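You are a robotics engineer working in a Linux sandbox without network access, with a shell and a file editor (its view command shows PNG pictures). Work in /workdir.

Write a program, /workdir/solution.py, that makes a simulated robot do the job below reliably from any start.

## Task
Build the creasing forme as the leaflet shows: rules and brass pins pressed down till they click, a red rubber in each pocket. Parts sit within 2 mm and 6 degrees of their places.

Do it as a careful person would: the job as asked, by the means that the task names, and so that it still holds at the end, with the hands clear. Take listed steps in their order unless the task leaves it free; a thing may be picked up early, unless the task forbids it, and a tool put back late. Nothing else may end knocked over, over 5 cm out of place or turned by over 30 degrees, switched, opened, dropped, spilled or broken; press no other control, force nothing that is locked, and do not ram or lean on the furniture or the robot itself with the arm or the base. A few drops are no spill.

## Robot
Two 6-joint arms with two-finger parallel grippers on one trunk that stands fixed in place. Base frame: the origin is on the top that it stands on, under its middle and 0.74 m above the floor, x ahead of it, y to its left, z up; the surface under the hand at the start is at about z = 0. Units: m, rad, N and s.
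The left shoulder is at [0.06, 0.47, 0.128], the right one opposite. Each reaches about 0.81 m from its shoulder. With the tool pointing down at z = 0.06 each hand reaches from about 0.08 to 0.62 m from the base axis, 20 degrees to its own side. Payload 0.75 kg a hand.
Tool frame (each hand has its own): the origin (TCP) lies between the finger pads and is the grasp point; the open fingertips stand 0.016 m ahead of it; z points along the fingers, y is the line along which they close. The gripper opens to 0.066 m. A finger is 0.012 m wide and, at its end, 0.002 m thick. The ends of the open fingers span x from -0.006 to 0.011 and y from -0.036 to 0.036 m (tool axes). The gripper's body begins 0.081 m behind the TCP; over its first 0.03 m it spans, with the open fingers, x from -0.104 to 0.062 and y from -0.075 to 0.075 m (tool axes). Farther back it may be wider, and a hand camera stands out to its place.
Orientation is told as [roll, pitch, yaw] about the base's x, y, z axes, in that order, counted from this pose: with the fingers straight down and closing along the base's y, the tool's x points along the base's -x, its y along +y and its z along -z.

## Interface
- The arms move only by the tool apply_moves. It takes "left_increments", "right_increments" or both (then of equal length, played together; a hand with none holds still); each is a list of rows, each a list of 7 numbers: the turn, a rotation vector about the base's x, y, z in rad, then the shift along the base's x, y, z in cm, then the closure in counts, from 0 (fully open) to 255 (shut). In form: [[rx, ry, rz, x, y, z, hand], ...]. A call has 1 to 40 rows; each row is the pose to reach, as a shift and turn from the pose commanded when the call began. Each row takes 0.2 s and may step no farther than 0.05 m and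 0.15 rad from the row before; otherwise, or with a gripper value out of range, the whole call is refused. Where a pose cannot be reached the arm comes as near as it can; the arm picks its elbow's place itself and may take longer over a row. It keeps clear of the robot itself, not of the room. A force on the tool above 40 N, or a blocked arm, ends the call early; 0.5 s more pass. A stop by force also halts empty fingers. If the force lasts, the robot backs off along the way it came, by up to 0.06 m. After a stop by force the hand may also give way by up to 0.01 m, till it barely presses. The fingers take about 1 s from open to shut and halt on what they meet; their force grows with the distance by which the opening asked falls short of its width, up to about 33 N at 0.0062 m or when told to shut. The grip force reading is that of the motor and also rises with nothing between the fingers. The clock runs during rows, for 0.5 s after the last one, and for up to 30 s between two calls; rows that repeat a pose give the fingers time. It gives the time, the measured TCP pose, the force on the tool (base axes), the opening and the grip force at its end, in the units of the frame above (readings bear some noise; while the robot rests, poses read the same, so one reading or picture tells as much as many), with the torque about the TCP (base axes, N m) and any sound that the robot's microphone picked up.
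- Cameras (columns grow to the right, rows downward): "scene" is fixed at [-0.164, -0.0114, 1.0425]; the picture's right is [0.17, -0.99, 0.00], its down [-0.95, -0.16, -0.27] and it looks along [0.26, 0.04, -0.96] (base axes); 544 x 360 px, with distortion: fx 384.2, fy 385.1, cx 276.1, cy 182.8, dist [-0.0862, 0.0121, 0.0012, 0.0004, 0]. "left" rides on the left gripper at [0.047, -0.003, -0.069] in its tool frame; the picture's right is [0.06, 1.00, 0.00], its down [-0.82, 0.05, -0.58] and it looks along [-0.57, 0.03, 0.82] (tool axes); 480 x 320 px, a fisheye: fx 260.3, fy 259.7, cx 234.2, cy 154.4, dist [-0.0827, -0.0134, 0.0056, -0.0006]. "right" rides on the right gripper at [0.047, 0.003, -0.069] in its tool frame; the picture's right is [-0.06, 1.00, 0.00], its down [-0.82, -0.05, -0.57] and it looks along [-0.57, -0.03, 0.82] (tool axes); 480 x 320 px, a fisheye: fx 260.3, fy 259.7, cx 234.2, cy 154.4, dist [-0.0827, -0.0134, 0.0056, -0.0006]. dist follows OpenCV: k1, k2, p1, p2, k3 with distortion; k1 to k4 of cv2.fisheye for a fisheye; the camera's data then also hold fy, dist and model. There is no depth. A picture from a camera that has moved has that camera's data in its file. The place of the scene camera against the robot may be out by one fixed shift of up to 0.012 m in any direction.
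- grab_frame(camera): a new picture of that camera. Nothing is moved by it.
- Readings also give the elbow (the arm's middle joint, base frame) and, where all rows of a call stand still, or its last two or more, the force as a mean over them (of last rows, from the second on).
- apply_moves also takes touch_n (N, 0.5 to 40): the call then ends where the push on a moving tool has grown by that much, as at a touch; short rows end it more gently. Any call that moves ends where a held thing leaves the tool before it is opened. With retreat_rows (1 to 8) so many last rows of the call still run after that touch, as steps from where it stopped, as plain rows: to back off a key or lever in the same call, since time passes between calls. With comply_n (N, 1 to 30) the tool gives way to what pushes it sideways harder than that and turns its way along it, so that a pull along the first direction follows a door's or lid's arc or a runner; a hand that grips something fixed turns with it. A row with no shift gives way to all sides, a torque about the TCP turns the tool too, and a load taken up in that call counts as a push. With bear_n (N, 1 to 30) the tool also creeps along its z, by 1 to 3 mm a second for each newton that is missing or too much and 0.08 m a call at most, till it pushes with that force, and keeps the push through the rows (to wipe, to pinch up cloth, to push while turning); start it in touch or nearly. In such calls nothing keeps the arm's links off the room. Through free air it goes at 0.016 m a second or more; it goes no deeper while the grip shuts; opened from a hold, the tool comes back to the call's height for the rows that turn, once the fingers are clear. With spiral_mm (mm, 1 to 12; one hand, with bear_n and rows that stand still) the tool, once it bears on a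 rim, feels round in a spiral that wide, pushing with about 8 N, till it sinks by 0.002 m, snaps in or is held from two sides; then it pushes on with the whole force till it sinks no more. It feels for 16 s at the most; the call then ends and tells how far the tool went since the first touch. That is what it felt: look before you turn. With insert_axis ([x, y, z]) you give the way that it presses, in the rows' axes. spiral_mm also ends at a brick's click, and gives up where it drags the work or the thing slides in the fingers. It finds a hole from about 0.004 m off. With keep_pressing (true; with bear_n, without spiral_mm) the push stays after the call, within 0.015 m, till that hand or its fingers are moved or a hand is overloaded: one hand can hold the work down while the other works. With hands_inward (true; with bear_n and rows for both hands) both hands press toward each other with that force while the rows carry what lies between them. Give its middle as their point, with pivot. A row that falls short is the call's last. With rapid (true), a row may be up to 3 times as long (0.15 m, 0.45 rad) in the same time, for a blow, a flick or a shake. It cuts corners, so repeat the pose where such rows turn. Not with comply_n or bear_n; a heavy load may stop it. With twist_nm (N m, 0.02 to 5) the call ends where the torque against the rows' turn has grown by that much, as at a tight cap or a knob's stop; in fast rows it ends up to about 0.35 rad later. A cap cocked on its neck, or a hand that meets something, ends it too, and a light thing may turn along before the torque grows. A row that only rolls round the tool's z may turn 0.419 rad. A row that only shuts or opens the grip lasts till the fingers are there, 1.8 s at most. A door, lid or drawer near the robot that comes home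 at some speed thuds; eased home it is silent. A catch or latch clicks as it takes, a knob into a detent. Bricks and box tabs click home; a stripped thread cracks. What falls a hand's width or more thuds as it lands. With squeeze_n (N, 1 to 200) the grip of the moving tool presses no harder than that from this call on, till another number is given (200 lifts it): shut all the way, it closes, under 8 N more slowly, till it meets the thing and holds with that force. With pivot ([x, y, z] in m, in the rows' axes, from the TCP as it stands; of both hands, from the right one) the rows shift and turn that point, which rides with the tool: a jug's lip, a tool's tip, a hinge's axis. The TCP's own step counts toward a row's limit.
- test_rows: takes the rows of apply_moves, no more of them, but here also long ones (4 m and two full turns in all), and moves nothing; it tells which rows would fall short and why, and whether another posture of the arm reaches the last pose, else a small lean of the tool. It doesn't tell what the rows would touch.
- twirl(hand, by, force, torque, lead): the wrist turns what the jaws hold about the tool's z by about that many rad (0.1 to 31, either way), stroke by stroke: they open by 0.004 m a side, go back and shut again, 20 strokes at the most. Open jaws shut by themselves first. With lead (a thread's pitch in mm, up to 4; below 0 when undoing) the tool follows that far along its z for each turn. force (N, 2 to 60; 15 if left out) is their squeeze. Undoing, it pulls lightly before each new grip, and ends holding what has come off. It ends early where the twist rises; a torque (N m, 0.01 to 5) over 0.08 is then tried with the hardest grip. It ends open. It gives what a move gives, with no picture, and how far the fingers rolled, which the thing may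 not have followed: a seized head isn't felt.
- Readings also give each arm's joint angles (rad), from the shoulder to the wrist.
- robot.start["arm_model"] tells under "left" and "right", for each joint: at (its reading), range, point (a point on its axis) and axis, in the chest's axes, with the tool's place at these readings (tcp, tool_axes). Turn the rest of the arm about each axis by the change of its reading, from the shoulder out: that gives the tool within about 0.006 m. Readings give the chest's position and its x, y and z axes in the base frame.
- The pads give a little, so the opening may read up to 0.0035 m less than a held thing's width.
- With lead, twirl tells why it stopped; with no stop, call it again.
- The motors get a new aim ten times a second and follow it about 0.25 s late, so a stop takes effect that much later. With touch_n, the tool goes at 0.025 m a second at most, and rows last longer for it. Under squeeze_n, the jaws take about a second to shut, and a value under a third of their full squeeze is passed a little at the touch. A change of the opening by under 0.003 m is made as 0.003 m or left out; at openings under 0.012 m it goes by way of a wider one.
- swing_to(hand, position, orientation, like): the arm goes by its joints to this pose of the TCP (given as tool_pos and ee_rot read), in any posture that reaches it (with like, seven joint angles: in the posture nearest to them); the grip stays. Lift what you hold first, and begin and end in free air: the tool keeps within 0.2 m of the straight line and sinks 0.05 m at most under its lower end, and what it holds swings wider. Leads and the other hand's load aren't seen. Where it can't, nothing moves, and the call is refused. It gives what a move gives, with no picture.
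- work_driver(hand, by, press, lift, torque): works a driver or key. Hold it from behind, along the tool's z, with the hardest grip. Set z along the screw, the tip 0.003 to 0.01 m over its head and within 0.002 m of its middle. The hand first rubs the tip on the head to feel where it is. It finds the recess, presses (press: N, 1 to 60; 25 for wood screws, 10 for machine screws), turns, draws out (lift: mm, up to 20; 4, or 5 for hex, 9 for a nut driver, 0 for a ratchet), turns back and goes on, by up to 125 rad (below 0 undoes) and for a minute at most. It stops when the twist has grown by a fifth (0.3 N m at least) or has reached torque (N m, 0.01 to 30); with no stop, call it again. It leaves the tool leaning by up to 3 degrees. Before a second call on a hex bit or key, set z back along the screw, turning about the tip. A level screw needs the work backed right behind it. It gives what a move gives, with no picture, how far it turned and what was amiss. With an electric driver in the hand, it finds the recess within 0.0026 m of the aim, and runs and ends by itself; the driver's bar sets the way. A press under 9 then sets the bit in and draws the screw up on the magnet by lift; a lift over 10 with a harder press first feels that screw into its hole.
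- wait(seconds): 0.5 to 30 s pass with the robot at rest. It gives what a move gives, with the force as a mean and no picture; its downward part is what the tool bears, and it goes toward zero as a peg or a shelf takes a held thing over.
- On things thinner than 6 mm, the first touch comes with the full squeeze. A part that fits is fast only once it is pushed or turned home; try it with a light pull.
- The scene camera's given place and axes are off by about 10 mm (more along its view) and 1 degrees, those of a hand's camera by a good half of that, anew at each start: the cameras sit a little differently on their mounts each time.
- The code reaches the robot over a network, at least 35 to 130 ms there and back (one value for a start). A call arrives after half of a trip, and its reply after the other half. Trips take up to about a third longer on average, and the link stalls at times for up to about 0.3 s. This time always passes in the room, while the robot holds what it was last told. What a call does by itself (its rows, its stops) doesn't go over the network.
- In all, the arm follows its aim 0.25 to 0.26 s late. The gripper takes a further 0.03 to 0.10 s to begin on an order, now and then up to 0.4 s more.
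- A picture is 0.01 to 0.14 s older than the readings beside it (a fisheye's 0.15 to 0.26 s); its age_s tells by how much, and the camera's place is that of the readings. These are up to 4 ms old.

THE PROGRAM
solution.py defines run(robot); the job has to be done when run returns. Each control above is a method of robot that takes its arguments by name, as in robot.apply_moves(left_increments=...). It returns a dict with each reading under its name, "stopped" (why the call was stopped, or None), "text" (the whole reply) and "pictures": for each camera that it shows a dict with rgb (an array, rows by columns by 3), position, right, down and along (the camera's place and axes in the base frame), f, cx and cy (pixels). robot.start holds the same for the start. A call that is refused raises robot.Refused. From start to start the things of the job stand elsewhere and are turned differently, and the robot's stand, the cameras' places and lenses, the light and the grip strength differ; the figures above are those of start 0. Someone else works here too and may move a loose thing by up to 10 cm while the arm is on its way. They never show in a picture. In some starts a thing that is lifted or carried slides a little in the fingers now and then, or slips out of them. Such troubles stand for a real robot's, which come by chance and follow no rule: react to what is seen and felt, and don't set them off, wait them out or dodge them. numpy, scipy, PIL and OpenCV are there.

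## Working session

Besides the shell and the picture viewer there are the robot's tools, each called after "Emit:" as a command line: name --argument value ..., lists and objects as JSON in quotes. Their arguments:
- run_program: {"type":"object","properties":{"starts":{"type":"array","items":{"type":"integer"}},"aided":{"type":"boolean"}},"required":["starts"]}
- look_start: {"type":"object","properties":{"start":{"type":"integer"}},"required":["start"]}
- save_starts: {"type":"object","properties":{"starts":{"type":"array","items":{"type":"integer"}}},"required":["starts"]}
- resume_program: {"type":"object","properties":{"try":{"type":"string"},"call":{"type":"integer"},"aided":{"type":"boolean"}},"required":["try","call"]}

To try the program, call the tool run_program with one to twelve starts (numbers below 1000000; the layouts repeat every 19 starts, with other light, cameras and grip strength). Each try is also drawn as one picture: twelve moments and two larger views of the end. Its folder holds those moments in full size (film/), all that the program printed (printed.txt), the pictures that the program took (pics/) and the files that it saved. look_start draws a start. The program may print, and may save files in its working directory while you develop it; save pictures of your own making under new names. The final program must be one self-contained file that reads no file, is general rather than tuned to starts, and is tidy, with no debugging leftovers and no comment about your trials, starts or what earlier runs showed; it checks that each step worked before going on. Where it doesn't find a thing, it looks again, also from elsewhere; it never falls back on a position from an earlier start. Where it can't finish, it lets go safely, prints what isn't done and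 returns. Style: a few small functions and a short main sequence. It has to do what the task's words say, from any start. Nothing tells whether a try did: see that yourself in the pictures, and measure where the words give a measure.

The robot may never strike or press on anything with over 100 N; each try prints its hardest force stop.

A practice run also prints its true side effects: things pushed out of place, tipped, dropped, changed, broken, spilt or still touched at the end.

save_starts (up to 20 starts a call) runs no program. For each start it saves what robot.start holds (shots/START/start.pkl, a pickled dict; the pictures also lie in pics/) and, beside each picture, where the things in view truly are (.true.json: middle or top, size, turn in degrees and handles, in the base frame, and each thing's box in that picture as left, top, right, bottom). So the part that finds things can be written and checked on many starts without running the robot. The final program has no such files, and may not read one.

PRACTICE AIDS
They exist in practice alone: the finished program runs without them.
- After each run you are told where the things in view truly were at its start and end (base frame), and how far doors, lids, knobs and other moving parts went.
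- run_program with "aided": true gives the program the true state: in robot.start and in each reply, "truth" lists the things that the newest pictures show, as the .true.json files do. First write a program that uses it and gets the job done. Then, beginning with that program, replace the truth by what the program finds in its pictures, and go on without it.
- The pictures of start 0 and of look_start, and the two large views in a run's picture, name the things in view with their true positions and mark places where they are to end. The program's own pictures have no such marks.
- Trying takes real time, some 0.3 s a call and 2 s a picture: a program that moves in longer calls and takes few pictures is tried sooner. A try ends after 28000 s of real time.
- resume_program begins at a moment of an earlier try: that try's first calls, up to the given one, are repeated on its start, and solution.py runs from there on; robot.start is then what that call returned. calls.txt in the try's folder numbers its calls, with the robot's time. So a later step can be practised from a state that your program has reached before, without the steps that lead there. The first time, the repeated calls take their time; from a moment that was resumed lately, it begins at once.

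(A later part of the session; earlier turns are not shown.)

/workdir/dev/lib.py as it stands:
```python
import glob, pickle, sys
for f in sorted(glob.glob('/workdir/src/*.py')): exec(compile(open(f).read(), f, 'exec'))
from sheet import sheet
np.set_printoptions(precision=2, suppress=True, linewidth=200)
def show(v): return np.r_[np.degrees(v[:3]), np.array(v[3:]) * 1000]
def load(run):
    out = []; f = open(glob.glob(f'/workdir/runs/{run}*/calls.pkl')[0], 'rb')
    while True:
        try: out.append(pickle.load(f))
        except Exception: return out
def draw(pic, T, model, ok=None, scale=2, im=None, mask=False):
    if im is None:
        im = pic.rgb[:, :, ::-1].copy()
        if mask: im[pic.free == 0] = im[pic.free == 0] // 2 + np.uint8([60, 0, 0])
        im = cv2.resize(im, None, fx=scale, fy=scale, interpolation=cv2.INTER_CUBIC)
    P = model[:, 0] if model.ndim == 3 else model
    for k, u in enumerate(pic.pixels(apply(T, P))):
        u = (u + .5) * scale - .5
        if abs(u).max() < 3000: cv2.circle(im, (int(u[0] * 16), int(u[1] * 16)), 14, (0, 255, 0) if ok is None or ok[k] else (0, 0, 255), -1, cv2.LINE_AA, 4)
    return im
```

```bash
cd /workdir && cat src/30_arm.py
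```

```text
# ---------------------------------------------------------------- an arm

JOINTS = [0, 1, 3, 4, 5, 6]
STIFFNESS = np.array([43, 265, 227, 10, 37, 10])
FULL_OPENING = 66 * MM
STRETCHED = 0.55


def detour(points, centre, room):
    """Bends a line of points so that it keeps this much room round an upright obstacle, as far as its ends allow."""
    out = (points - centre) * [1, 1, 0]
    distance, along = np.linalg.norm(out, axis=1), np.linalg.norm(points - points[0], axis=1)
    wanted = np.minimum(room, np.minimum(distance[0] + along, distance[-1] + along[::-1]))
    return points + unit(out) * np.maximum(wanted - distance, 0)[:, None]


class Arm:
    """Moves one arm and sees with its camera. Poses are true ones: the readings, corrected by what the camera saw."""

    def __init__(self, robot, side):
        model, chest = robot.start['arm_model'][side], np.array(robot.start['chest position'])
        self.robot, self.side, self.other, self.parked = robot, side, None, False
        self.grip, self.load, self.held, self.heard, self.failed_at = 0, None, None, '', []
        self.home, self.range = np.array(model['at'])[JOINTS], np.array(model['range'])[JOINTS]
        self.axes, self.points = unit(np.array(model['axis'])[JOINTS]), np.array(model['point'])[JOINTS] + chest
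        self.home_tool = from_axes(model['tool_axes'], model['tcp'] + chest)
        self.shoulder = self.points[1]
        self.offsets, self.way = np.zeros(6), np.zeros(6)
        self.read(robot.start)
        self.settle()
        self.camera = inv(self.forward(self.joints)) @ Picture(robot.start['pictures'][side]).pose

    def read(self, reply):
        self.reply = reply
        self.joints = np.array(reply[self.side + '_joint angles'])[JOINTS]
        self.opening = reply[self.side + '_opening']
        self.heard += str(reply.get('heard', ''))

    @property
    def clicked(self):
        return self.heard.rfind('snap') > self.heard.rfind('pop')

    def forward(self, joints, jacobian=False):
        T, axes, points = np.eye(4), [], []
        turns = Rotation.from_rotvec(self.axes * (joints - self.home)[:, None]).as_matrix()
        for axis, point, turn in zip(self.axes, self.points, turns):
            axes.append(T[:3, :3] @ axis)
            points.append(apply(T, point))
            T[:3, 3] += T[:3, :3] @ (point - turn @ point)
            T[:3, :3] = T[:3, :3] @ turn
        T = T @ self.home_tool
        return (T, np.hstack([axes, np.cross(axes, T[:3, 3] - points)]).T) if jacobian else T

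    @property
    def tool(self):
        return self.forward(self.joints + self.offsets)

    def heading(self, point):
        """The yaw at which the hand's camera looks away from the shoulder."""
        return np.arctan2(*(point[:2] - self.shoulder[:2])[::-1])

    def solve(self, target, seed=None):
        """The joint readings that truly put the tool at the target, elbow up; None if there are none."""
        if seed is None:
            bearing = self.heading(target[:3, 3])
            roll = (yaw_of(target @ DOWN) - bearing + np.pi) % (2 * np.pi) - np.pi
            waist = self.home[0] + self.axes[0, 2] * (bearing - self.heading(self.points[4]))
            seed = np.array([waist, 0.3, 1.6, 0, 1.2, np.sign(self.axes[5, 2]) * roll])
        joints = seed + self.offsets
        for _ in range(20):
            T, J = self.forward(joints, True)
            error = gap(T, target)
            if abs(error).max() < 1e-5:
                joints = joints - self.offsets
                return joints if (abs(joints - self.range.mean(1)) < np.diff(self.range)[:, 0] / 2 - 0.04).all() else None
            step = np.linalg.solve(J.T @ J + 1e-6 * np.eye(6), J.T @ error)
            joints = joints + step / max(1, abs(step).max() / 0.4)
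        return None

    def crowding(self, T):
        """By how much the hand, at this tool pose, is too near its arm's base or the camera pole."""
        low, high, middle, front = apply(T, np.array([[0, 0, -55], [0, 0, -200], [0, 0, -90], [-100, 0, -95]]) * MM)[:, :2]
        base = min(np.linalg.norm(point - self.shoulder[:2]) for point in (low, high))
        behind_pole = 0.09 - middle[0] if middle[1] * self.shoulder[1] < 0 else 0
        return max(0, 0.16 - base, 0.11 - np.linalg.norm(middle), 0.05 - np.linalg.norm(front), behind_pole)

    def command(self, joints, wrench=np.zeros(6)):
        """The aim that brings the soft joints to these angles against sag and friction, and exerts a wrench there."""
        T, J = self.forward(joints + self.offsets, True)
        reach = np.linalg.norm((T[:3, 3] - self.shoulder)[:2])
        sag = np.array([0, 3 - 60 * reach, -7, 0, 0, 0]) / 1000
        play = np.array([2, 3 + 35 * reach, 5, 2.5, 2.2, 4]) / 1000
        return joints + sag + self.way * play + J.T @ wrench / STIFFNESS

    def settle(self):
        """In free air: takes the place that the arm has reached as the one it was sent to."""
        self.want, self.aim = self.joints, self.command(self.joints)

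    def play(self, path, wrenches=None, rest=2, **options):
        """Leads the joints through a list of angles and lets them come to rest."""
        aims = [self.aim]
        for joints, wrench in zip(path, wrenches or np.zeros((len(path), 6))):
            before = self.way[1]
            self.way = np.where(abs(joints - self.want) > 3e-4, np.sign(joints - self.want), self.way)
            if self.way[1] != before:
                aims.append(self.command(self.want, wrench))
            self.want = joints
            aims.append(self.command(joints, wrench))
        poses = [self.forward(self.aim)]
        for a, b in zip(aims, aims[1:]):
            step = gap(self.forward(a), self.forward(b))
            count = 1 + int(max(np.linalg.norm(step[:3]) / 0.145, np.linalg.norm(step[3:]) / 0.048))
            poses += [self.forward(q) for q in np.linspace(a, b, count + 1)[1:]]
        poses, self.aim = poses + poses[-1:] * rest, aims[-1]
        for first in range(0, len(poses) - 1, 40):
            rows = [[*(gap(poses[first], T) * [1, 1, 1, 100, 100, 100]).tolist(), self.grip] for T in poses[first + 1:first + 41]]
            self.read(self.robot.apply_moves(**{self.side + '_increments': rows}, **options))
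            if brief(self): say('    *', self.reply['clock'], brief(self))
            if self.reply['stopped'] or 'out of reach' in self.reply['text']:
                self.way = np.zeros(6)
                self.settle()
                raise Trouble(self.reply['stopped'] or 'the arm fell short')

    def follow(self, targets, wrenches=None, **options):
        path = [self.want]
        for target in targets:
            path.append(self.solve(target, path[-1]))
            if path[-1] is None:
                raise Trouble('a pose is out of reach')
        self.play(path[1:], wrenches, **options)

    def go(self, target, step=35 * MM, **options):
        """Goes on a straight line to a pose in free air."""
        start = self.forward(self.want + self.offsets)
        way = gap(start, target)
        count = 1 + int(max(np.linalg.norm(way[:3]) / 0.13, np.linalg.norm(way[3:]) / step))
        self.follow([moved(start, way * (k + 1) / count) for k in range(count)], **options)
        self.settle()

    def travel(self, target, parking=False):
        """Goes to a pose above the work, whichever way round the wrist has to turn, once the other arm is away."""
        goal, self.parked = self.solve(target), parking
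        if goal is None:
            raise Trouble('a pose is out of reach')
        if not parking:
            self.other.park()
        start = self.forward(self.want + self.offsets)[:3, 3]
        count = 1 + int(max(np.linalg.norm(target[:3, 3] - start) / (42 * MM), np.linalg.norm(gap(self.tool, target)[:3]) / 0.13,
                            abs(goal - self.want)[5] / 0.2))
        path, points = [], detour(detour(np.linspace(start, target[:3, 3], count + 1), self.shoulder, 0.21), np.zeros(3), 0.16)
        for joints, point in zip(np.linspace(self.want, goal, count + 1)[1:], points[1:]):
            T = self.forward(joints + self.offsets)
            T[:3, 3] = point
            straight = self.solve(T, joints)
            path.append(joints if straight is None else straight)
        self.play(path)
        self.settle()

    def rise(self, height):
        """Goes straight up, at first slowly, from where the tool is."""
        start = self.tool
        self.settle()
        self.follow([at(z=z) @ start for z in (2 * MM, 6 * MM, 11 * MM, 17 * MM, height)], rest=0)
        self.settle()

    def park(self):
        if not self.parked:
            point = self.shoulder + [0.25, 0, 0.11]
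            self.travel(at(*point) @ DOWN, parking=True)

    def open_to(self, width):
        """Sets the opening for the moves to come."""
        self.grip = int(round(255 * (1 - width / FULL_OPENING)))

    def look(self, masked=True):
        reply = self.robot.grab_frame(camera=self.side)
        self.heard += str(reply.get('heard', ''))
        pic = Picture(reply['pictures'][self.side])
        rows, columns = np.indices(pic.free.shape)
        pic.free[np.hypot(columns - pic.centre[0], rows - pic.centre[1]) > 0.88 * pic.focal[0]] = 0
        for side in (1, -1) * masked:
            pic.hide(pic.pixels(apply(inv(self.camera), finger_outline(self.opening, side))), 3)
        pic.pose = self.tool @ self.camera
        return pic
```

```bash
cd /workdir && cat src/40_find.py
```

```text
# ---------------------------------------------------------------- finding things

CELL = 3 * MM
GRID = np.stack(np.meshgrid(np.arange(-0.15, 0.75, CELL), np.arange(-0.6, 0.6, CELL), 0), -1)[:, :, 0]
WIDE, NEAR = (16, 12, 8, 5, 3, 2), (8, 5, 3, 2)


def colours(pic):
    r, g, b = np.moveaxis(cv2.GaussianBlur(pic.rgb, (0, 0), 0.7).astype(np.float32) + 4, -1, 0)
    wood = (r > 1.06 * g) & (r < 1.6 * g) & (r > 1.25 * b) & (r > 70) & (b > 0.3 * r)
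    green = (g > 1.06 * r) & (g > 1.04 * b)
    red = (r > 1.7 * g) & (r > 1.7 * b) & (r > 50)
    return [(mask & (pic.free > 0)).astype(np.float32) for mask in (wood, green, red)]


def spot_boards(pic, size, avoid=()):
    """Rough poses, best first, of wooden rectangles of this size on the green top."""
    pixels = pic.pixels(apply(inv(pic.pose) @ at(z=BOARD_TOP), GRID))
    wood, green = (pic.sample(mask, pixels) for mask in colours(pic)[:2])
    half = int(np.hypot(*size) / 2 / CELL) + 8
    u, v = np.meshgrid(*[np.arange(-half, half + 1) * CELL] * 2)
    yaws, scores = np.arange(0, 90 if size[0] == size[1] else 180, 3) * DEG, []
    for a in yaws:
        out = np.maximum(abs(u * np.cos(a) + v * np.sin(a)) - size[0] / 2, abs(v * np.cos(a) - u * np.sin(a)) - size[1] / 2)
        body, rim, ring = (m / m.sum() for m in (out < 0, (out < 0) & (out > -15 * MM), (out > 3 * MM) & (out < 20 * MM)))
        scores.append(cv2.filter2D(wood, -1, (body + rim) / 2 - ring, borderType=cv2.BORDER_CONSTANT)
                      - cv2.filter2D(green, -1, (body + rim) / 2, borderType=cv2.BORDER_CONSTANT))
    scores, found = np.array(scores), []
    for board in avoid:
        inside = abs(apply(inv(board.place_for(None)), GRID)[..., :2]) < board.size / 2 + 40 * MM
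        scores[:, inside.all(-1)] = -1
    while len(found) < 3 and scores.max() > 0.25:
        a, i, j = np.unravel_index(scores.argmax(), scores.shape)
        found.append(at(*GRID[i, j, :2], BOARD_TOP, yaws[a]))
        scores[:, np.linalg.norm(GRID - GRID[i, j], axis=-1) < 0.12] = -1
    return found


def spot_rubbers(pic):
    """Rough poses of red things of a rubber's size that stand on the green top."""
    _, green, red = colours(pic)
    count, labels, stats, centres = cv2.connectedComponentsWithStats(np.uint8(red))
    found = []
    for k in range(1, count):
        point = pic.ground(centres[k], RUBBER.size[2] / 2)
        area = stats[k, cv2.CC_STAT_AREA] * (np.linalg.norm(point - pic.pose[:3, 3]) / pic.focal[0]) ** 2
        ring = circle(at(*point[:2]), 35 * MM)[:, 0]
        if 200 < area / MM ** 2 < 1300 and pic.sample(green, pic.pixels(apply(inv(pic.pose), ring))).mean() > 0.3:
            found.append(at(*point[:2], RUBBER.size[2]))
    return found


def filled(pic, T, seat):
    """How much of a seat's part shows, by its colour, where its top belongs; None if that is out of view."""
    length, width, _ = seat.kind.size
    probes = np.array([[[x, y, 0] for y in (-1 * MM, 0, 1 * MM, -width - 5 * MM, width + 5 * MM)] for x in np.linspace(-0.4, 0.4, 9) * length])
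    pixels = pic.pixels(apply(T @ seat.top, probes))
    r, g, b = (pic.sample(channel, pixels) + 4 for channel in np.moveaxis(np.float32(pic.rgb), -1, 0))
    tint = (r - b) / (r + b)
    if seat.kind is RUBBER:
        match = r[:, 1] > 1.6 * g[:, 1]
    elif seat.kind is PIN:
        match = (tint[:, :3].max(1) > tint[:, 3:].min(1) + 0.12) & (r[:, 1] > 0.3 * r[:, 3:].max(1))
    else:
        match = (tint[:, :3].min(1) < 0.6 * tint[:, 3:].max(1)) & (r[:, :3].min(1) > 0.3 * r[:, 3:].min(1))
    in_view = pic.sample(pic.free, pixels[:, 1]) > 0
    return match[in_view].mean() if in_view.sum() > 2 else None


def agreement(pic, T, board):
    """How well the picture bears out which seats of a board are full."""
    shown = [(filled(pic, T, seat), seat.full) for seat in board.seats]
    return np.mean([0.5] + [share if full else 1 - share for share, full in shown if share is not None])


def most_hits(fits):
    return max(fits, key=lambda fit: fit.hits.sum())


def nearby(T, step):
    return [at(x * step, y * step) @ T for x, y in ((0, 0), (1, 1), (1, -1), (-1, 1), (-1, -1))]


def viewpoint(arm, point, distance, turn=0.0, slant=22 * DEG):
    """A reachable tool pose from which the camera sees the point at this slant to the fingers' direction."""
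    back = at(*distance * np.array([np.sin(slant), 0, -np.cos(slant)]) - arm.camera[:3, 3])
    views = {lean: at(*point, arm.heading(point)) @ pose((0, -lean * DEG, 0)) @ at(yaw=turn) @ DOWN @ back for lean in range(-45, 41, 5)}
    for lean in sorted(views, key=lambda lean: abs(lean + 10) + 5 * arm.crowding(views[lean]) / MM):
        joints = arm.solve(views[lean])
        if joints is not None and joints[2] > STRETCHED:
            return views[lean]
    raise Trouble('no view of a thing is within reach')


def nearest_arm(arms, T):
    return min(arms, key=lambda arm: np.linalg.norm(arm.shoulder - T[:3, 3]))


def look_around(arms):
    """Pictures of the top: the scene camera's, then the hands' from several places."""
    for arm in arms:
        arm.park()
    yield Picture(arms[0].robot.grab_frame(camera='scene')['pictures']['scene'])
    for spots in (((75, 0.28), (35, 0.3)), ((60, 0.5), (25, 0.52), (-5, 0.45), (0, 0.22))):
        for arm in arms:
            arm.open_to(FULL_OPENING)
            for bearing, reach in spots:
                turned = at(*arm.shoulder[:2], 0, -np.sign(arm.shoulder[1]) * bearing * DEG)
                arm.travel(viewpoint(arm, apply(turned, [reach, 0, 0]), 0.32))
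                yield arm.look()


def search(arms, name, spot, confirm):
    """Looks around until a closer look confirms something spotted."""
    for pic in look_around(arms):
        for rough in spot(pic):
            try:
                return confirm(nearest_arm(arms, rough), rough)
            except Trouble as trouble:
                say('   not', name, trouble)
    raise Trouble(f'the {name} was not found')


def survey(arm, boards, rough):
    """Looks at a place from above; gives which of the boards lies there, having found its pose."""
    arm.open_to(FULL_OPENING)
    arm.travel(viewpoint(arm, rough[:3, 3], 0.27, slant=26 * DEG))
    pic, size = arm.look(), boards[0].size
    spots = [T for T in spot_boards(pic, size) if np.linalg.norm(gap(T, rough)[3:]) < 0.15]
    turns = np.arange(0, 360, 90 if size[0] == size[1] else 180) * DEG
    guesses = [inv(pic.pose) @ T @ at(yaw=turn) for spot in spots[:1] + [rough] for T in nearby(spot, 9 * MM) for turn in turns]
    fits = [(board, board.fit(pic, guess, doubt_of(4, 30), WIDE)) for board in boards for guess in guesses]
    board, fit = max(fits, key=lambda pair: pair[1].hits.sum() * agreement(pic, pair[1].pose, pair[0]))
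    say('survey', board.name, fit.hits.sum(), '%.2f %.2f' % (fit.share, agreement(pic, fit.pose, board)), [max(int(f.hits.sum() * agreement(pic, f.pose, b)) for b, f in fits if b is c) for c in boards], show(gap(at(), pic.pose @ fit.pose)))
    if fit.share < 0.45 or agreement(pic, fit.pose, board) < 0.6:
        raise Trouble(f'the {board.name} is not where it seemed to be')
    board.pose[arm] = pic.pose @ fit.pose
    return board


def survey_rubber(arm, rough):
    arm.open_to(40 * MM)
    arm.travel(viewpoint(arm, rough[:3, 3], 0.21))
    pic, rubber = arm.look(), LooseRubber()
    for spot in sorted(spot_rubbers(pic), key=lambda T: np.linalg.norm(gap(T, rough)[3:])):
        fit = most_hits(rubber.fit(pic, inv(pic.pose) @ spot @ at(yaw=yaw), doubt_of(3, 6), NEAR) for yaw in np.arange(0, 180, 20) * DEG)
        say('rubber', fit.hits.sum(), round(fit.share, 2), show(gap(at(), pic.pose @ fit.pose)))
        if fit.share > 0.55:
            rubber.pose[arm] = pic.pose @ fit.pose
            return rubber
    raise Trouble('no rubber is where one seemed to be')


def sight(arm, board, wide=False):
    """Brings the arm's idea of a board's pose up to date from one picture."""
    pic, guess = arm.look(), board.place_for(arm)
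    free = pic.free.copy()
    if arm.load:
        pic.hide(cv2.convexHull(np.float32(pic.pixels(apply(inv(arm.camera) @ arm.held, arm.load.corners)))), 2)
    fit = board.fit(pic, inv(pic.pose) @ guess, doubt_of(1, 3), NEAR)
    if wide and fit.share < 0.8:
        other = most_hits(board.fit(pic, inv(pic.pose) @ T, doubt_of(2, 15), WIDE) for T in nearby(guess, 8 * MM))
        fit = other if other.hits.sum() > 1.15 * fit.hits.sum() else fit
    note(what='sight', pic=pic.pose, fit=fit, board=board.name, camera=arm.camera, full=[s.full for s in board.seats], held=arm.held, load=arm.load and arm.load.name)
    say('      sight', board.name, fit.hits.sum(), '%.2f' % fit.share, show(gap(arm.tool, guess @ inv(fit.pose) @ inv(arm.camera))))
    if fit.share < 0.45:
        raise Trouble(f'the {board.name} was not seen')
    board.pose[arm], pic.free = pic.pose @ fit.pose, free
    return pic


def calibrate(arm, forme, rough):
    """Finds the camera's place on the gripper from the fingers, and the joints' offsets from views of the forme."""
    survey(arm, [forme], rough)
    views = [(arm.joints, inv(arm.tool @ arm.camera) @ forme.pose[arm])]
    arm.open_to(40 * MM)
    for turn, distance, shift in ((0, 0.17, 0.03), (-50, 0.2, 0.06), (50, 0.2, 0.06), (0, 0.2, 0.12)):
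        middle = forme.pose[arm][:3, 3]
        arm.go(viewpoint(arm, middle + shift * unit(arm.shoulder - middle) * [1, 1, 0], distance, turn * DEG, 10 * DEG))
        if len(views) == 1:
            pic, model = arm.look(masked=False), finger_model(arm.opening)
            fit = most_hits(fit_pose(pic, pic.light, T, model, doubt_of(0.6, 8), WIDE) for T in nearby(inv(arm.camera), 4 * MM))
            say('fingers', fit.hits.sum(), fit.share, show(gap(arm.camera, inv(fit.pose))))
            if fit.share < 0.4:
                raise Trouble('the fingers were not seen')
            arm.camera = inv(fit.pose)
            forme.pose[arm] = arm.forward(views[0][0]) @ arm.camera @ views[0][1]
        sight(arm, forme, wide=True)
        views.append((arm.joints, inv(arm.tool @ arm.camera) @ forme.pose[arm]))

    def misses(v):
        level = at(v[6], v[7], BOARD_TOP, v[8])
        errors = [gap(arm.forward(q + v[:6]), level @ inv(T) @ inv(arm.camera)) for q, T in views]
        return np.r_[(errors / doubt_of(0.2, 1)).ravel(), v[:6] / (3 * DEG), (v[6:8] - rough[:2, 3]) / 0.02]

    start = forme.pose[arm]
    best = least_squares(misses, np.r_[np.zeros(6), start[:2, 3], yaw_of(start)], loss='soft_l1').x
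    say('offsets', np.degrees(best[:6]), best[6:8] * 1000, np.degrees(best[8]), abs(misses(best)[:-8].reshape(-1, 6)).max(0))
    arm.offsets, forme.pose[arm] = best[:6], at(best[6], best[7], BOARD_TOP, best[8])
```

```bash
cd /workdir && cat src/50_work.py src/60_main.py
```

```text
# ---------------------------------------------------------------- choosing arm and grip

HOVER = 45 * MM
Move = namedtuple('Move', 'cost arm grip source seat turn target target_turn')


def tips_at(depth, lean, yaw=0.0):
    """The tool's pose in a part's frame, its lowest fingertip corner that far below the part's top."""
    return at(z=5.5 * MM * abs(np.sin(lean)) - depth, yaw=yaw) @ pose((0, -lean, 0)) @ DOWN @ at(z=-FINGERTIP)


def strain(arm, forme, T):
    """How awkward it is to work at a tool pose: near the end of the reach, near the robot or the leaflet, or tried in vain."""
    joints = arm.solve(at(z=HOVER) @ T)
    if joints is None or joints[2] < STRETCHED or arm.solve(T, joints) is None:
        return np.inf
    hand = apply(inv(forme.place_for(arm)) @ T, HAND)
    leaflet = max(0, (hand[:, 1] - 0.5 * hand[:, 2] - 0.13 - np.maximum(abs(hand[:, 0]) - 0.2, 0)).max())
    failures = sum((abs(gap(T, other)) < doubt_of(7, 15)).all() for other in arm.failed_at)
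    return (8 * max(0, 1.05 - joints[2]) + (joints[5] / 2.4) ** 6 + 2 * joints[3] ** 2
            + leaflet / (10 * MM) + arm.crowding(T) / (4 * MM) + 3 * failures)


def best_turn(arm, forme, board, seat, grip):
    """The cost and the turn of the easiest way round to hold a part in its seat."""
    top = board.place_for(arm) @ seat.top
    turns = arm.heading(top[:3, 3]) - yaw_of(top) + np.array([0, -40, 40, -80, 80]) * DEG if seat.kind is PIN else (0, np.pi)
    return min((strain(arm, forme, top @ at(yaw=turn) @ grip) + 0.01 * k, turn) for k, turn in enumerate(turns))


def best_move(arms, forme, source, seats, target):
    """The easiest way for one arm to bring a part from one of these seats to a seat of the forme."""
    best = Move(np.inf, *[None] * 7)
    for lean in (0, 10, -10, 20, -20, 28, -28, 35, -35):
        for arm, across in product(arms, (0, 90) if target.kind is RUBBER else (0,)):
            grip, extra = tips_at(target.kind.grip_depth, lean * DEG, across * DEG), abs(lean) / 10 + across / 60
            cost, target_turn = best_turn(arm, forme, forme, target, grip) if extra < best.cost else (np.inf, 0)
            for seat in seats if cost + extra < best.cost else ():
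                more, turn = best_turn(arm, forme, source, seat, grip)
                if cost + extra + more < best.cost:
                    best = Move(cost + extra + more, arm, grip, source, seat, turn, target, target_turn)
    return best


def plan(arms, forme, source, kind):
    """The moves for the hardest empty seat: one, or two by way of another empty seat."""
    seats = [seat for seat in source.seats if seat.kind is kind and seat.full]
    direct = {target: best_move(arms, forme, source, seats, target) for target in forme.empty(kind)}
    target = max(direct, key=lambda target: direct[target].cost)
    routes = [[direct[target]]]
    if direct[target].cost > 6:
        routes += [[first, best_move(arms, forme, forme, [stop], target)] for stop, first in direct.items() if stop is not target]
    route = min(routes, key=lambda route: sum(move.cost + 1 for move in route))
    if any(move.arm is None for move in route):
        raise Trouble(f'a {kind.name} cannot be brought to its place')
    return route


# ---------------------------------------------------------------- handling a part

def width_in(grip, kind):
    return abs(grip[:3, 1]) @ kind.size


def approach(arm, board, where, heights):
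    """Steps down to a tool pose given in the board's frame, correcting by sight, till it is there."""
    for count, height in enumerate(heights + heights[-1:] * 2, 1):
        arm.go(board.pose[arm] @ at(z=height * MM) @ where)
        sight(arm, board)
        miss = gap(at(z=height * MM) @ where, inv(board.pose[arm]) @ arm.tool)
        if count >= len(heights) and np.linalg.norm(miss[3:] * [1, 1, 0.6]) < 1 * MM:
            break
    return miss


def holds(arm):
    width = width_in(inv(arm.held), arm.load)
    return max(width - 5 * MM, 0.6 * MM) < arm.opening < width + 1.5 * MM


def pick(arm, board, seat, turn, grip):
    top, kind = seat.top @ at(yaw=turn), seat.kind
    arm.open_to(width_in(grip, kind) + (7 if board.fixed else 14) * MM)
    arm.travel(board.place_for(arm) @ at(z=HOVER) @ top @ grip)
    sight(arm, board, wide=True)
    miss = approach(arm, board, top @ grip, (20, 7, 0))
    off = gap(inv(grip), inv(arm.tool) @ board.pose[arm] @ top)
    arm.open_to(0)
    arm.play([], squeeze_n=12 if kind is RUBBER else 200)
    arm.load, arm.held = kind, moved(inv(grip), off * [0, 1, 0, 1, 0, 1])
    say('  pick', kind.name, show(miss), 'opening', arm.opening)
    if not holds(arm):
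        raise Trouble(f'the {kind.name} was not gripped')
    seat.full = False
    arm.rise(HOVER + 10 * MM)


def check_hold(arm, pic, spread):
    """Finds from a picture how far the part has slid in the fingers, given how far that may be (mm)."""
    kind, guess = arm.load, inv(arm.camera) @ arm.held
    if not holds(arm):
        raise Trouble(f'the {kind.name} is no longer held')
    if kind in RULES:
        half = kind.size[0] / 2
        ends = np.vstack([edge([s * half, -0.8 * MM, 0], [s * half, 0.8 * MM, 0], [s, 0, 0], 0.2 * MM, 0) for s in (1, -1)])
        fit = fit_pose(pic, pic.warmth, guess, ends, doubt_of(0.01, spread), (10, 4, 2), guess)
    else:
        fit = fit_outline(pic, kind, guess, doubt_of(0.01, (0.05, 0.05, spread[2])), (10, 4, 2))
    note(what='hold', fit=fit, camera=arm.camera, held=arm.held, load=kind.name)
    say('  hold', fit.hits.sum(), show(gap(at(), inv(guess) @ fit.pose))[3:], truth_near(arm))
    arm.held = arm.camera @ fit.pose


def wrench_at(T, point, force):
    return np.r_[np.cross(point - T[:3, 3], force), force]


def foot_of(arm, mouth):
    """The pose of the held part's underside, seen from a seat's mouth."""
    return inv(mouth) @ arm.tool @ arm.held @ at(z=-arm.load.size[2])


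def tool_for(arm, foot):
    return foot @ at(z=arm.load.size[2]) @ inv(arm.held)


def tamp(arm, forme, beside):
    """Presses the held rule flat on the board, which levels it in the fingers and shows how deep it sits in them."""
    approach(arm, forme, tool_for(arm, beside), (9,))
    spot = forme.pose[arm] @ beside
    targets = [tool_for(arm, spot @ at(z=height * MM)) for height in (5, 2, 0, -1, -2)]
    arm.follow(targets, [wrench_at(T, spot[:3, 3], [0, 0, -force]) for T, force in zip(targets, (0, 1, 2, 3, 4))])
    sight(arm, forme)
    foot = gap(at(), foot_of(arm, forme.pose[arm] @ beside))
    say('  tamp', show(foot), truth_near(arm))
    height = arm.load.size[2]
    arm.held = arm.held @ at(z=-height) @ pose((0, -foot[1], 0), (0, 0, -foot[5])) @ at(z=height)


# A part goes in corner first: the corner is swept against the seat's side and then its end, and the part is set upright.
#                 shift (mm)         share of tilt   push (N)
#                 along across up    roll  pitch     along across up
ENTRY = np.array([[-2.5, -2.0, 2.0,  1.0,  1.0,      0.0,  0.0,  0.0],
                  [-2.5, -1.8, 0.0,  1.0,  1.0,      0.0,  0.0,  0.0],
                  [-2.5, -1.2, -1.3, 1.0,  1.0,      0.0,  0.0, -0.3],
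                  [-2.5, -0.4, -1.7, 1.0,  1.0,      0.0,  0.4, -0.4],
                  [-2.5, 0.4, -2.0,  1.0,  1.0,      0.0,  1.0, -0.4],
                  [-2.5, 1.2, -2.3,  1.0,  1.0,      0.0,  1.6, -0.4],
                  [-2.0, 1.4, -2.6,  0.8,  1.0,      0.2,  1.8, -0.4],
                  [-1.0, 0.8, -2.8,  0.5,  1.0,      0.8,  1.0, -0.4],
                  [0.5,  0.3, -3.0,  0.3,  1.0,      1.5,  0.3, -0.4],
                  [1.5,  0.0, -3.0,  0.1,  1.0,      2.2,  0.0, -0.4],
                  [1.5,  0.0, -3.2,  0.0,  0.8,      2.4,  0.0, -0.5],
                  [1.5,  0.0, -3.6,  0.0,  0.5,      2.2,  0.0, -1.0],
                  [1.0,  0.0, -4.5,  0.0,  0.2,      1.5,  0.0, -1.0],
                  [0.3,  0.0, -6.5,  0.0,  0.0,      0.6,  0.0, -1.5],
                  [0.0,  0.0, -9.0,  0.0,  0.0,      0.0,  0.0, -2.0]])


def enter(arm, forme, mouth, attempt):
    """Leads the held part into its seat; gives how far above its place it then is."""
    kind = arm.load
    depth, ends = kind.size[2] - kind.proud, kind is not PIN
    outward = np.sign((apply(forme.pose[arm], mouth[:3, 3]) - arm.shoulder) @ (forme.pose[arm] @ mouth)[:3, :2])
    signs = np.r_[outward * [ends * (-1) ** (attempt // 2), (-1) ** attempt], 1]
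    corner = kind.size / 2 * signs * [1, 1, 0]
    tilt = np.array([-signs[1] * 7, signs[0] * (3 if kind is LONG else 4), 0]) * DEG
    shifts = np.maximum(ENTRY[:, :3] * signs * MM, -depth)
    wheres = [tool_for(arm, mouth @ pose(tilt * [*step[3:5], 0], corner + shift) @ at(*-corner)) for step, shift in zip(ENTRY, shifts)]
    miss = approach(arm, forme, wheres[0], (10, 3, 0))
    frame, targets = forme.pose[arm] @ mouth, [forme.pose[arm] @ where for where in wheres[1:]]
    arm.follow(targets, [wrench_at(T, apply(frame, corner * step[3:5].max()), frame[:3, :3] @ (step[5:] * signs)) for T, step in zip(targets, ENTRY[1:])])
    sight(arm, forme)
    foot = foot_of(arm, forme.pose[arm] @ mouth)
    say('  enter', attempt, 'radial %.1f' % abs(unit((frame[:3, 3] - arm.shoulder)[:2]) @ frame[:2, 1]), 'miss', show(miss)[3:], 'foot', show(gap(at(), foot)) * np.r_[1, 1, 1, signs[0] or 1, signs[1], 1], truth_near(arm))
    return foot[2, 3] + depth


def press(arm, T, point, forces):
    """Pushes straight down at a point, harder and harder till a click is heard."""
    for force in forces:
        if not arm.clicked:
            try:
                arm.follow([at(z=0.5 * MM) @ T, T, T], [wrench_at(T, point, [0, 0, -force * share]) for share in (0.5, 0.8, 1)])
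            except Trouble:
                return
            say('  press', force, arm.heard, arm.reply[arm.side + '_ft_force'], truth_near(arm))
    arm.follow([T], rest=0)


def let_go(arm):
    arm.open_to(width_in(inv(arm.held), arm.load) + 7 * MM)
    arm.load = arm.held = None
    arm.play([])
    arm.rise(HOVER)


def place(arm, forme, seat, turn, home):
    """Puts the held part in a seat of the forme and, if it is to stay there, presses it down."""
    kind, mouth, arm.heard = seat.kind, seat.pose @ at(yaw=turn), ''
    aside = np.sign(mouth[:3, 3] @ mouth[:3, 1] + 1e-6)
    arm.travel(forme.pose[arm] @ tool_for(arm, mouth @ at(y=9 * MM * aside, z=35 * MM)))
    sight(arm, forme, wide=True)
    for attempt in range(6):
        tamped = attempt > 0 and kind in RULES
        if tamped:
            tamp(arm, forme, mouth @ at(y=3 * MM * aside))
            arm.rise(22 * MM)
        arm.go(forme.pose[arm] @ tool_for(arm, mouth @ at(y=9 * MM * aside, z=22 * MM)))
        check_hold(arm, sight(arm, forme), (2, 0.01, 0.01) if tamped else (1, 0.01, 3))
        if enter(arm, forme, mouth, attempt) < (3 if kind is RUBBER else 4) * MM or arm.clicked:
            break
        arm.rise(22 * MM)
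    else:
        raise Trouble(f'the {kind.name} does not go in')
    if home:
        top = forme.pose[arm] @ mouth @ at(z=kind.proud - 1 * MM)
        press(arm, top @ inv(arm.held), top[:3, 3], (4,) if kind is RUBBER else (8, 14, 18))
    seat.full = True
    let_go(arm)
    say('  placed', arm.heard, truth_near(arm, (forme.pose[arm] @ mouth)[:3, 3]))


def press_home(arm, forme, seat):
    """Presses a part down with the shut fingertips, across it if it is a rule."""
    options = [(lean / 10 + 2 * np.cos(turn * DEG) ** 2 * (seat.kind in RULES), seat.top @ tips_at(0, lean * DEG, turn * DEG) @ at(x=5 * MM * (lean > 0) * -1))
               for lean in (0, 12, 24, 35) for turn in range(0, 360, 30)]
    where = min(options, key=lambda option: option[0] + strain(arm, forme, forme.pose[arm] @ option[1]))[1]
    arm.open_to(3 * MM)
    arm.travel(forme.pose[arm] @ at(z=35 * MM) @ where)
    sight(arm, forme, wide=True)
    say('  home', show(approach(arm, forme, where, (12, 6))))
    arm.follow([forme.pose[arm] @ at(z=height * MM) @ where for height in (3, 1)], rest=0)
    press(arm, forme.pose[arm] @ where, (forme.pose[arm] @ seat.top)[:3, 3], (14, 20, 26))
    arm.rise(HOVER)


# ---------------------------------------------------------------- the job

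def find_forme(arms, forme):
    def confirm(arm, rough):
        calibrate(arm, forme, rough)
        calibrate(arm.other, forme, rough)

    search(arms, forme.name, lambda pic: spot_boards(pic, forme.size), confirm)


def find_source(arms, forme, racks, kind):
    """The rack, or the loose rubber, that the next part of this kind comes from."""
    if kind is RUBBER:
        return search(arms, kind.name, spot_rubbers, survey_rubber)
    rack = next(rack for rack in racks if any(seat.kind is kind for seat in rack.seats))

    def confirm(arm, rough):
        if survey(arm, racks, rough) is not rack:
            raise Trouble('that is the other rack')

    if not rack.pose:
        search(arms, rack.name, lambda pic: spot_boards(pic, rack.size, [board for board in [forme] + racks if board.pose]), confirm)
    return rack


def carry(forme, move, home):
    """Brings a part from one seat to another. After a mishap, the arm is left clear and what was tried is noted."""
    arm, kind = move.arm, move.seat.kind
    start = move.source.place_for(arm) @ move.seat.top @ at(yaw=move.turn) @ move.grip
    try:
        pick(arm, move.source, move.seat, move.turn, move.grip)
    except Trouble:
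        arm.failed_at.append(start)
        if arm.load:
            let_go(arm)
        else:
            arm.rise(HOVER)
        if not move.source.fixed:
            move.source.pose.clear()
        raise
    try:
        place(arm, forme, move.target, move.target_turn, home)
    except Trouble:
        say('LOST?', arm.opening, truth_all(arm, kind))
        arm.rise(HOVER)
        if holds(arm):
            place(arm, forme, move.target, move.target_turn, home)
        else:
            arm.load = arm.held = None
            raise


def fit_part(arms, forme, racks, kind):
    route = plan(arms, forme, find_source(arms, forme, racks, kind), kind)
    say(kind.name, [(m.arm.side, round(float(m.cost), 1), round(np.degrees(np.arccos(-m.grip[2, 2]))), m.target.pose[:2, 3] * 1000) for m in route], route[0].arm.reply.get('clock'))
    for move in route:
        carry(forme, move, move is route[-1])
    if kind is not RUBBER and not move.arm.clicked:
        press_home(move.arm, forme, move.target)
        say('  CLICKED' if move.arm.clicked else '  NOT CLICKED')


def run(robot):
    robot = spy(robot)
    if 'STATE' in globals():
        arms, forme, racks = restore(robot)[:3]
    else:
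        arms = [Arm(robot, side) for side in ('left', 'right')]
        arms[0].other, arms[1].other = arms[::-1]
        forme, racks = make_boards()
        find_forme(arms, forme)
    for kind in RULES + [RUBBER, PIN]:
        mishaps = 0
        while forme.empty(kind) and mishaps < 4:
            checkpoint(arms, [forme] + racks)
            try:
                fit_part(arms, forme, racks, kind)
            except Trouble as trouble:
                say('TROUBLE', trouble)
                mishaps += 1
    for arm in arms:
        arm.park()
    say('END', [seat.kind.name for seat in forme.seats if not seat.full], final_truth(arms))
```

```bash
cd /workdir && ls dev && cat dev/harness.py dev/mk.sh dev/state.py && cat dev/e12.py dev/e13.py
```

```text
X0.pkl
an2.py
an3.py
an4.py
an5.py
ba1.py
ba2.py
ba3.py
cam.py
coarse.pkl
coarse.py
e10.py
e11.py
e12.py
e13.py
e3.py
e4.py
e5.py
e6.py
e7.py
e8.py
e9.py
f_T.pkl
harness.py
kin.py
lib.py
main1.py
mk.sh
seq.py
sheet.py
st.py
state.py
t1.py
t2.py
t3.py
t4.py
t5.py
t6.py
t7.py
track.py
xlib.py
xlib2.py
zoom.py


import pickle as _pk, time as _tm
_OUT = open('out.txt', 'w')
def say(*a):
    with np.printoptions(precision=2, suppress=True, linewidth=220): print(*a, file=_OUT, flush=True)
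def show(v): return np.r_[np.degrees(v[:3]), np.array(v[3:]) * 1000]
class Spy:
    def __init__(s, robot):
        s._r = robot; s.start = robot.start; s.Refused = robot.Refused; s.f = open('calls.pkl', 'wb'); s.n = 0
        _pk.dump(('start', {}, robot.start), s.f)
    def __getattr__(s, name):
        def call(**kw):
            r = getattr(s._r, name)(**kw); s.n += 1; _pk.dump((name, kw, r), s.f); s.f.flush(); return r
        return call
def note(**kw):
    kw = {k: (dict(v._asdict()) if hasattr(v, '_asdict') else v) for k, v in kw.items()}
    _pk.dump(('note', kw, None), SPY[0].f); SPY[0].f.flush()
SPY = []
def spy(robot):
    SPY.append(Spy(robot)); return SPY[0]

def checkpoint(arms, boards, **more):
    st = dict(n=SPY[0].n + BASE[0], arms=[{k: v for k, v in a.__dict__.items() if k not in ('robot', 'reply', 'other', 'load')} | dict(load=a.load and a.load.name) for a in arms],
              boards=[dict(pose={a.side: T for a, T in b.pose.items()}, full=[s.full for s in b.seats]) for b in boards], more=more)
    note(what='checkpoint', state=st); say('checkpoint', st['n'])
BASE = [0]
def restore(robot):
    import base64
    st = _pk.loads(base64.b64decode(STATE)); BASE[0] = st['n']
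    arms = []
    for d in st['arms']:
        a = Arm.__new__(Arm); a.failed_at = []; a.__dict__.update(d); a.robot = robot; a.reply = {}; arms.append(a)
        a.load = {k.name: k for k in RULES + [PIN, RUBBER]}.get(d['load'])
    arms[0].other, arms[1].other = arms[1], arms[0]
    forme, racks = make_boards()
    for b, d in zip([forme] + racks, st['boards']):
        b.pose = {a: d['pose'][a.side] for a in arms if a.side in d['pose']}
        for s, f in zip(b.seats, d['full']): s.full = f
    return arms, forme, racks, st['more']
def truth_near(arm, p=None):
    T = [t for t in arm.reply.get('truth', []) if 'holder' not in t['name']]
    if not T: return ''
    p = arm.tool[:3, 3] - [0, 0, .02] if p is None else p
    t = min(T, key=lambda t: np.linalg.norm(t['centre'] - p))
    if np.linalg.norm(t['centre'] - p) > .03: return '-'
    return '%s %s y%d t%d %s dz%.1f' % (t['name'][:6], t['centre'], t['yaw'], t['tilt'], t['foot_top_z'], 1000 * (arm.tool[2, 3] - t['centre'][2]))
def brief(arm):
    return ' | '.join(l for l in arm.reply['text'].split('\n') if not l.startswith(('left_', 'right_', 'chest', 'left joints', 'right joints', 'truth', 'clock', 'stops so far')))
def truth_all(arm, kind):
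    return [(t['centre'], t['yaw'], t['tilt'], t['foot_top_z']) for t in arm.reply.get('truth', []) if kind.name.split()[0] in t['name'] and 'holder' not in t['name']]
def final_truth(arms):
    T = arms[0].robot.grab_frame(camera='scene').get('truth', [])
    return ' '.join('%s:%d/%d' % (t['name'][:2], t['foot_top_z'][1] * 1000, t['tilt']) for t in T if 'holder' not in t['name'])
#!/bin/bash
cd /workdir; cat src/*.py dev/harness.py "$@" > solution.py; python3 -c "import ast;ast.parse(open('solution.py').read())"
"""state.py RUN N -> dev/st.py with the checkpoint at call N"""
import sys, base64; sys.path.insert(0,'/workdir/dev')
from lib import *
for n,k,r in load(sys.argv[1]):
    if n=='note' and k['what']=='checkpoint' and k['state']['n']==int(sys.argv[2]):
        open('/workdir/dev/st.py','w').write('STATE = %r\n'%base64.b64encode(pickle.dumps(k['state']))); print('ok')
def pin_hold(arm, pic):
    guess = inv(arm.camera) @ arm.held
    centre = guess @ at(z=-5 * MM)
    T = guess
    for reach in ((10, 5, 3), (3, 2)):
        fit = fit_pose(pic, pic.brass, T, outline(PIN.corners, T), doubt_of((0.01, 8, 0.01), (0.05, 0.05, 3)), reach, centre); T = fit.pose
    say('  hold', fit.hits.sum(), show(gap(at(), inv(guess) @ T)))
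    arm.held = arm.camera @ T
def run(robot):
    robot = spy(robot)
    arms, forme, racks = restore(robot)[:3]
    for a in arms: a.park()
    m = plan(arms, forme, racks[0], PIN)[0]; arm = m.arm
    pick(arm, m.source, m.seat, m.turn, m.grip)
    for rep in range(3):
      for seat in forme.empty(PIN):
        turn = best_turn(arm, forme, forme, seat, inv(arm.held))[1]
        mouth = seat.pose @ at(yaw=turn)
        arm.travel(forme.pose[arm] @ tool_for(arm, mouth @ at(z=30 * MM)))
        pin_hold(arm, sight(arm, forme, wide=True))
        miss = approach(arm, forme, tool_for(arm, mouth), (12, 5, 2))
        for k in range(3):
            if np.linalg.norm(miss[3:5]) > 0.45 * MM: miss = approach(arm, forme, tool_for(arm, mouth), (2,))
        say('seat', seat.pose[:2, 3] * 1000, 'start', show(gap(at(), foot_of(arm, forme.pose[arm] @ mouth))))
        for z in (0, -1.5, -3, -5, -7):
            arm.follow([forme.pose[arm] @ tool_for(arm, mouth @ at(z=z * MM))])
            a = show(gap(at(), foot_of(arm, forme.pose[arm] @ mouth))); keep = forme.pose[arm]
            sight(arm, forme)
            b = show(gap(at(), foot_of(arm, forme.pose[arm] @ mouth))); forme.pose[arm] = keep
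            say('   z', z, a[3:], b, arm.reply[arm.side + '_ft_force'], arm.heard)
            if b[5] > z + 2.2: break
        arm.rise(30 * MM)
def pin_hold(arm, pic):
    guess = inv(arm.camera) @ arm.held
    centre = guess @ at(z=-5 * MM)
    T = guess
    for reach in ((10, 5, 3), (3, 2)):
        fit = fit_pose(pic, pic.brass, T, outline(PIN.corners, T), doubt_of((0.01, 8, 0.01), (0.05, 0.05, 3)), reach, centre); T = fit.pose
    say('  hold', fit.hits.sum(), show(gap(at(), inv(guess) @ T)))
    arm.held = arm.camera @ T
def pin_height(arm, pic, forme, mouth):
    fits = []
    for h in (11, 15, 19, 23):
        T = inv(pic.pose) @ forme.pose[arm] @ mouth @ at(z=h * MM); m = outline(PIN.corners, T); m = m[m[:, 0, 2] > -2 * MM]
        f = fit_pose(pic, pic.brass, T, m, doubt_of(.01, (.05, .05, 3)), (5, 3, 2), T); fits.append((f.hits.sum(), h + 1000 * (inv(T) @ f.pose)[2, 3]))
    return np.array(fits).ravel()
SW = np.array([[-1.2, 2, 1, 0, 0], [-1.2, 0, 1, 0, 0], [-0.8, -1, 1, 0, -.3], [0, -1.3, 1, .2, -.5], [.7, -1.5, 1, .6, -.5], [.7, -1.6, .6, .6, -.7], [.3, -1.8, .2, .3, -1], [0, -2, 0, 0, -1.5]])
def run(robot):
    robot = spy(robot)
    arms, forme, racks = restore(robot)[:3]
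    for a in arms: a.park()
    m = plan(arms, forme, racks[0], PIN)[0]; arm = m.arm
    pick(arm, m.source, m.seat, m.turn, m.grip)
    for rep in range(4):
      for seat in forme.empty(PIN):
        turn = best_turn(arm, forme, forme, seat, inv(arm.held))[1]
        mouth = seat.pose @ at(yaw=turn)
        arm.travel(forme.pose[arm] @ tool_for(arm, mouth @ at(z=30 * MM)))
        pin_hold(arm, sight(arm, forme, wide=True))
        sg = 1 if rep < 2 else -1
        c = np.array([0, 4.2 * MM * sg, 0])
        W = [tool_for(arm, mouth @ pose((-sg * 6 * DEG * s[2], 0, 0), c + np.array([0, sg * s[0], s[1]]) * MM) @ at(*-c)) for s in SW]
        miss = approach(arm, forme, W[0], (10, 3, 0))
        fr = forme.pose[arm] @ mouth; Ts = [forme.pose[arm] @ w for w in W[1:]]
        arm.follow(Ts, [wrench_at(T, fr[:3, 3], fr[:3, :3] @ [0, sg * s[3], s[4]]) for T, s in zip(Ts, SW[1:])])
        sight(arm, forme)
        foot = show(gap(at(), foot_of(arm, forme.pose[arm] @ mouth)))
        say('seat', seat.pose[:2, 3] * 1000, 'miss', show(miss)[3:], 'foot', foot)
        if foot[5] < -0.9:
            arm.follow([forme.pose[arm] @ tool_for(arm, mouth @ at(z=foot[5] * MM))], rest=0)
            arm.open_to(16 * MM); arm.play([], rest=3)
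            load, arm.load = arm.load, None
            say('   dropped', pin_height(arm, sight(arm, forme), forme, mouth), arm.reply.get('heard'))
            where = mouth @ at(z=14 * MM) @ m.grip
            approach(arm, forme, where, (0,))
            arm.open_to(0); arm.play([])
            arm.load, arm.held = load, inv(arm.tool) @ forme.pose[arm] @ mouth @ at(z=13 * MM)
            arm.held = moved(inv(m.grip), gap(inv(m.grip), arm.held) * [0, 1, 0, 1, 0, 1])
        arm.rise(35 * MM)
```

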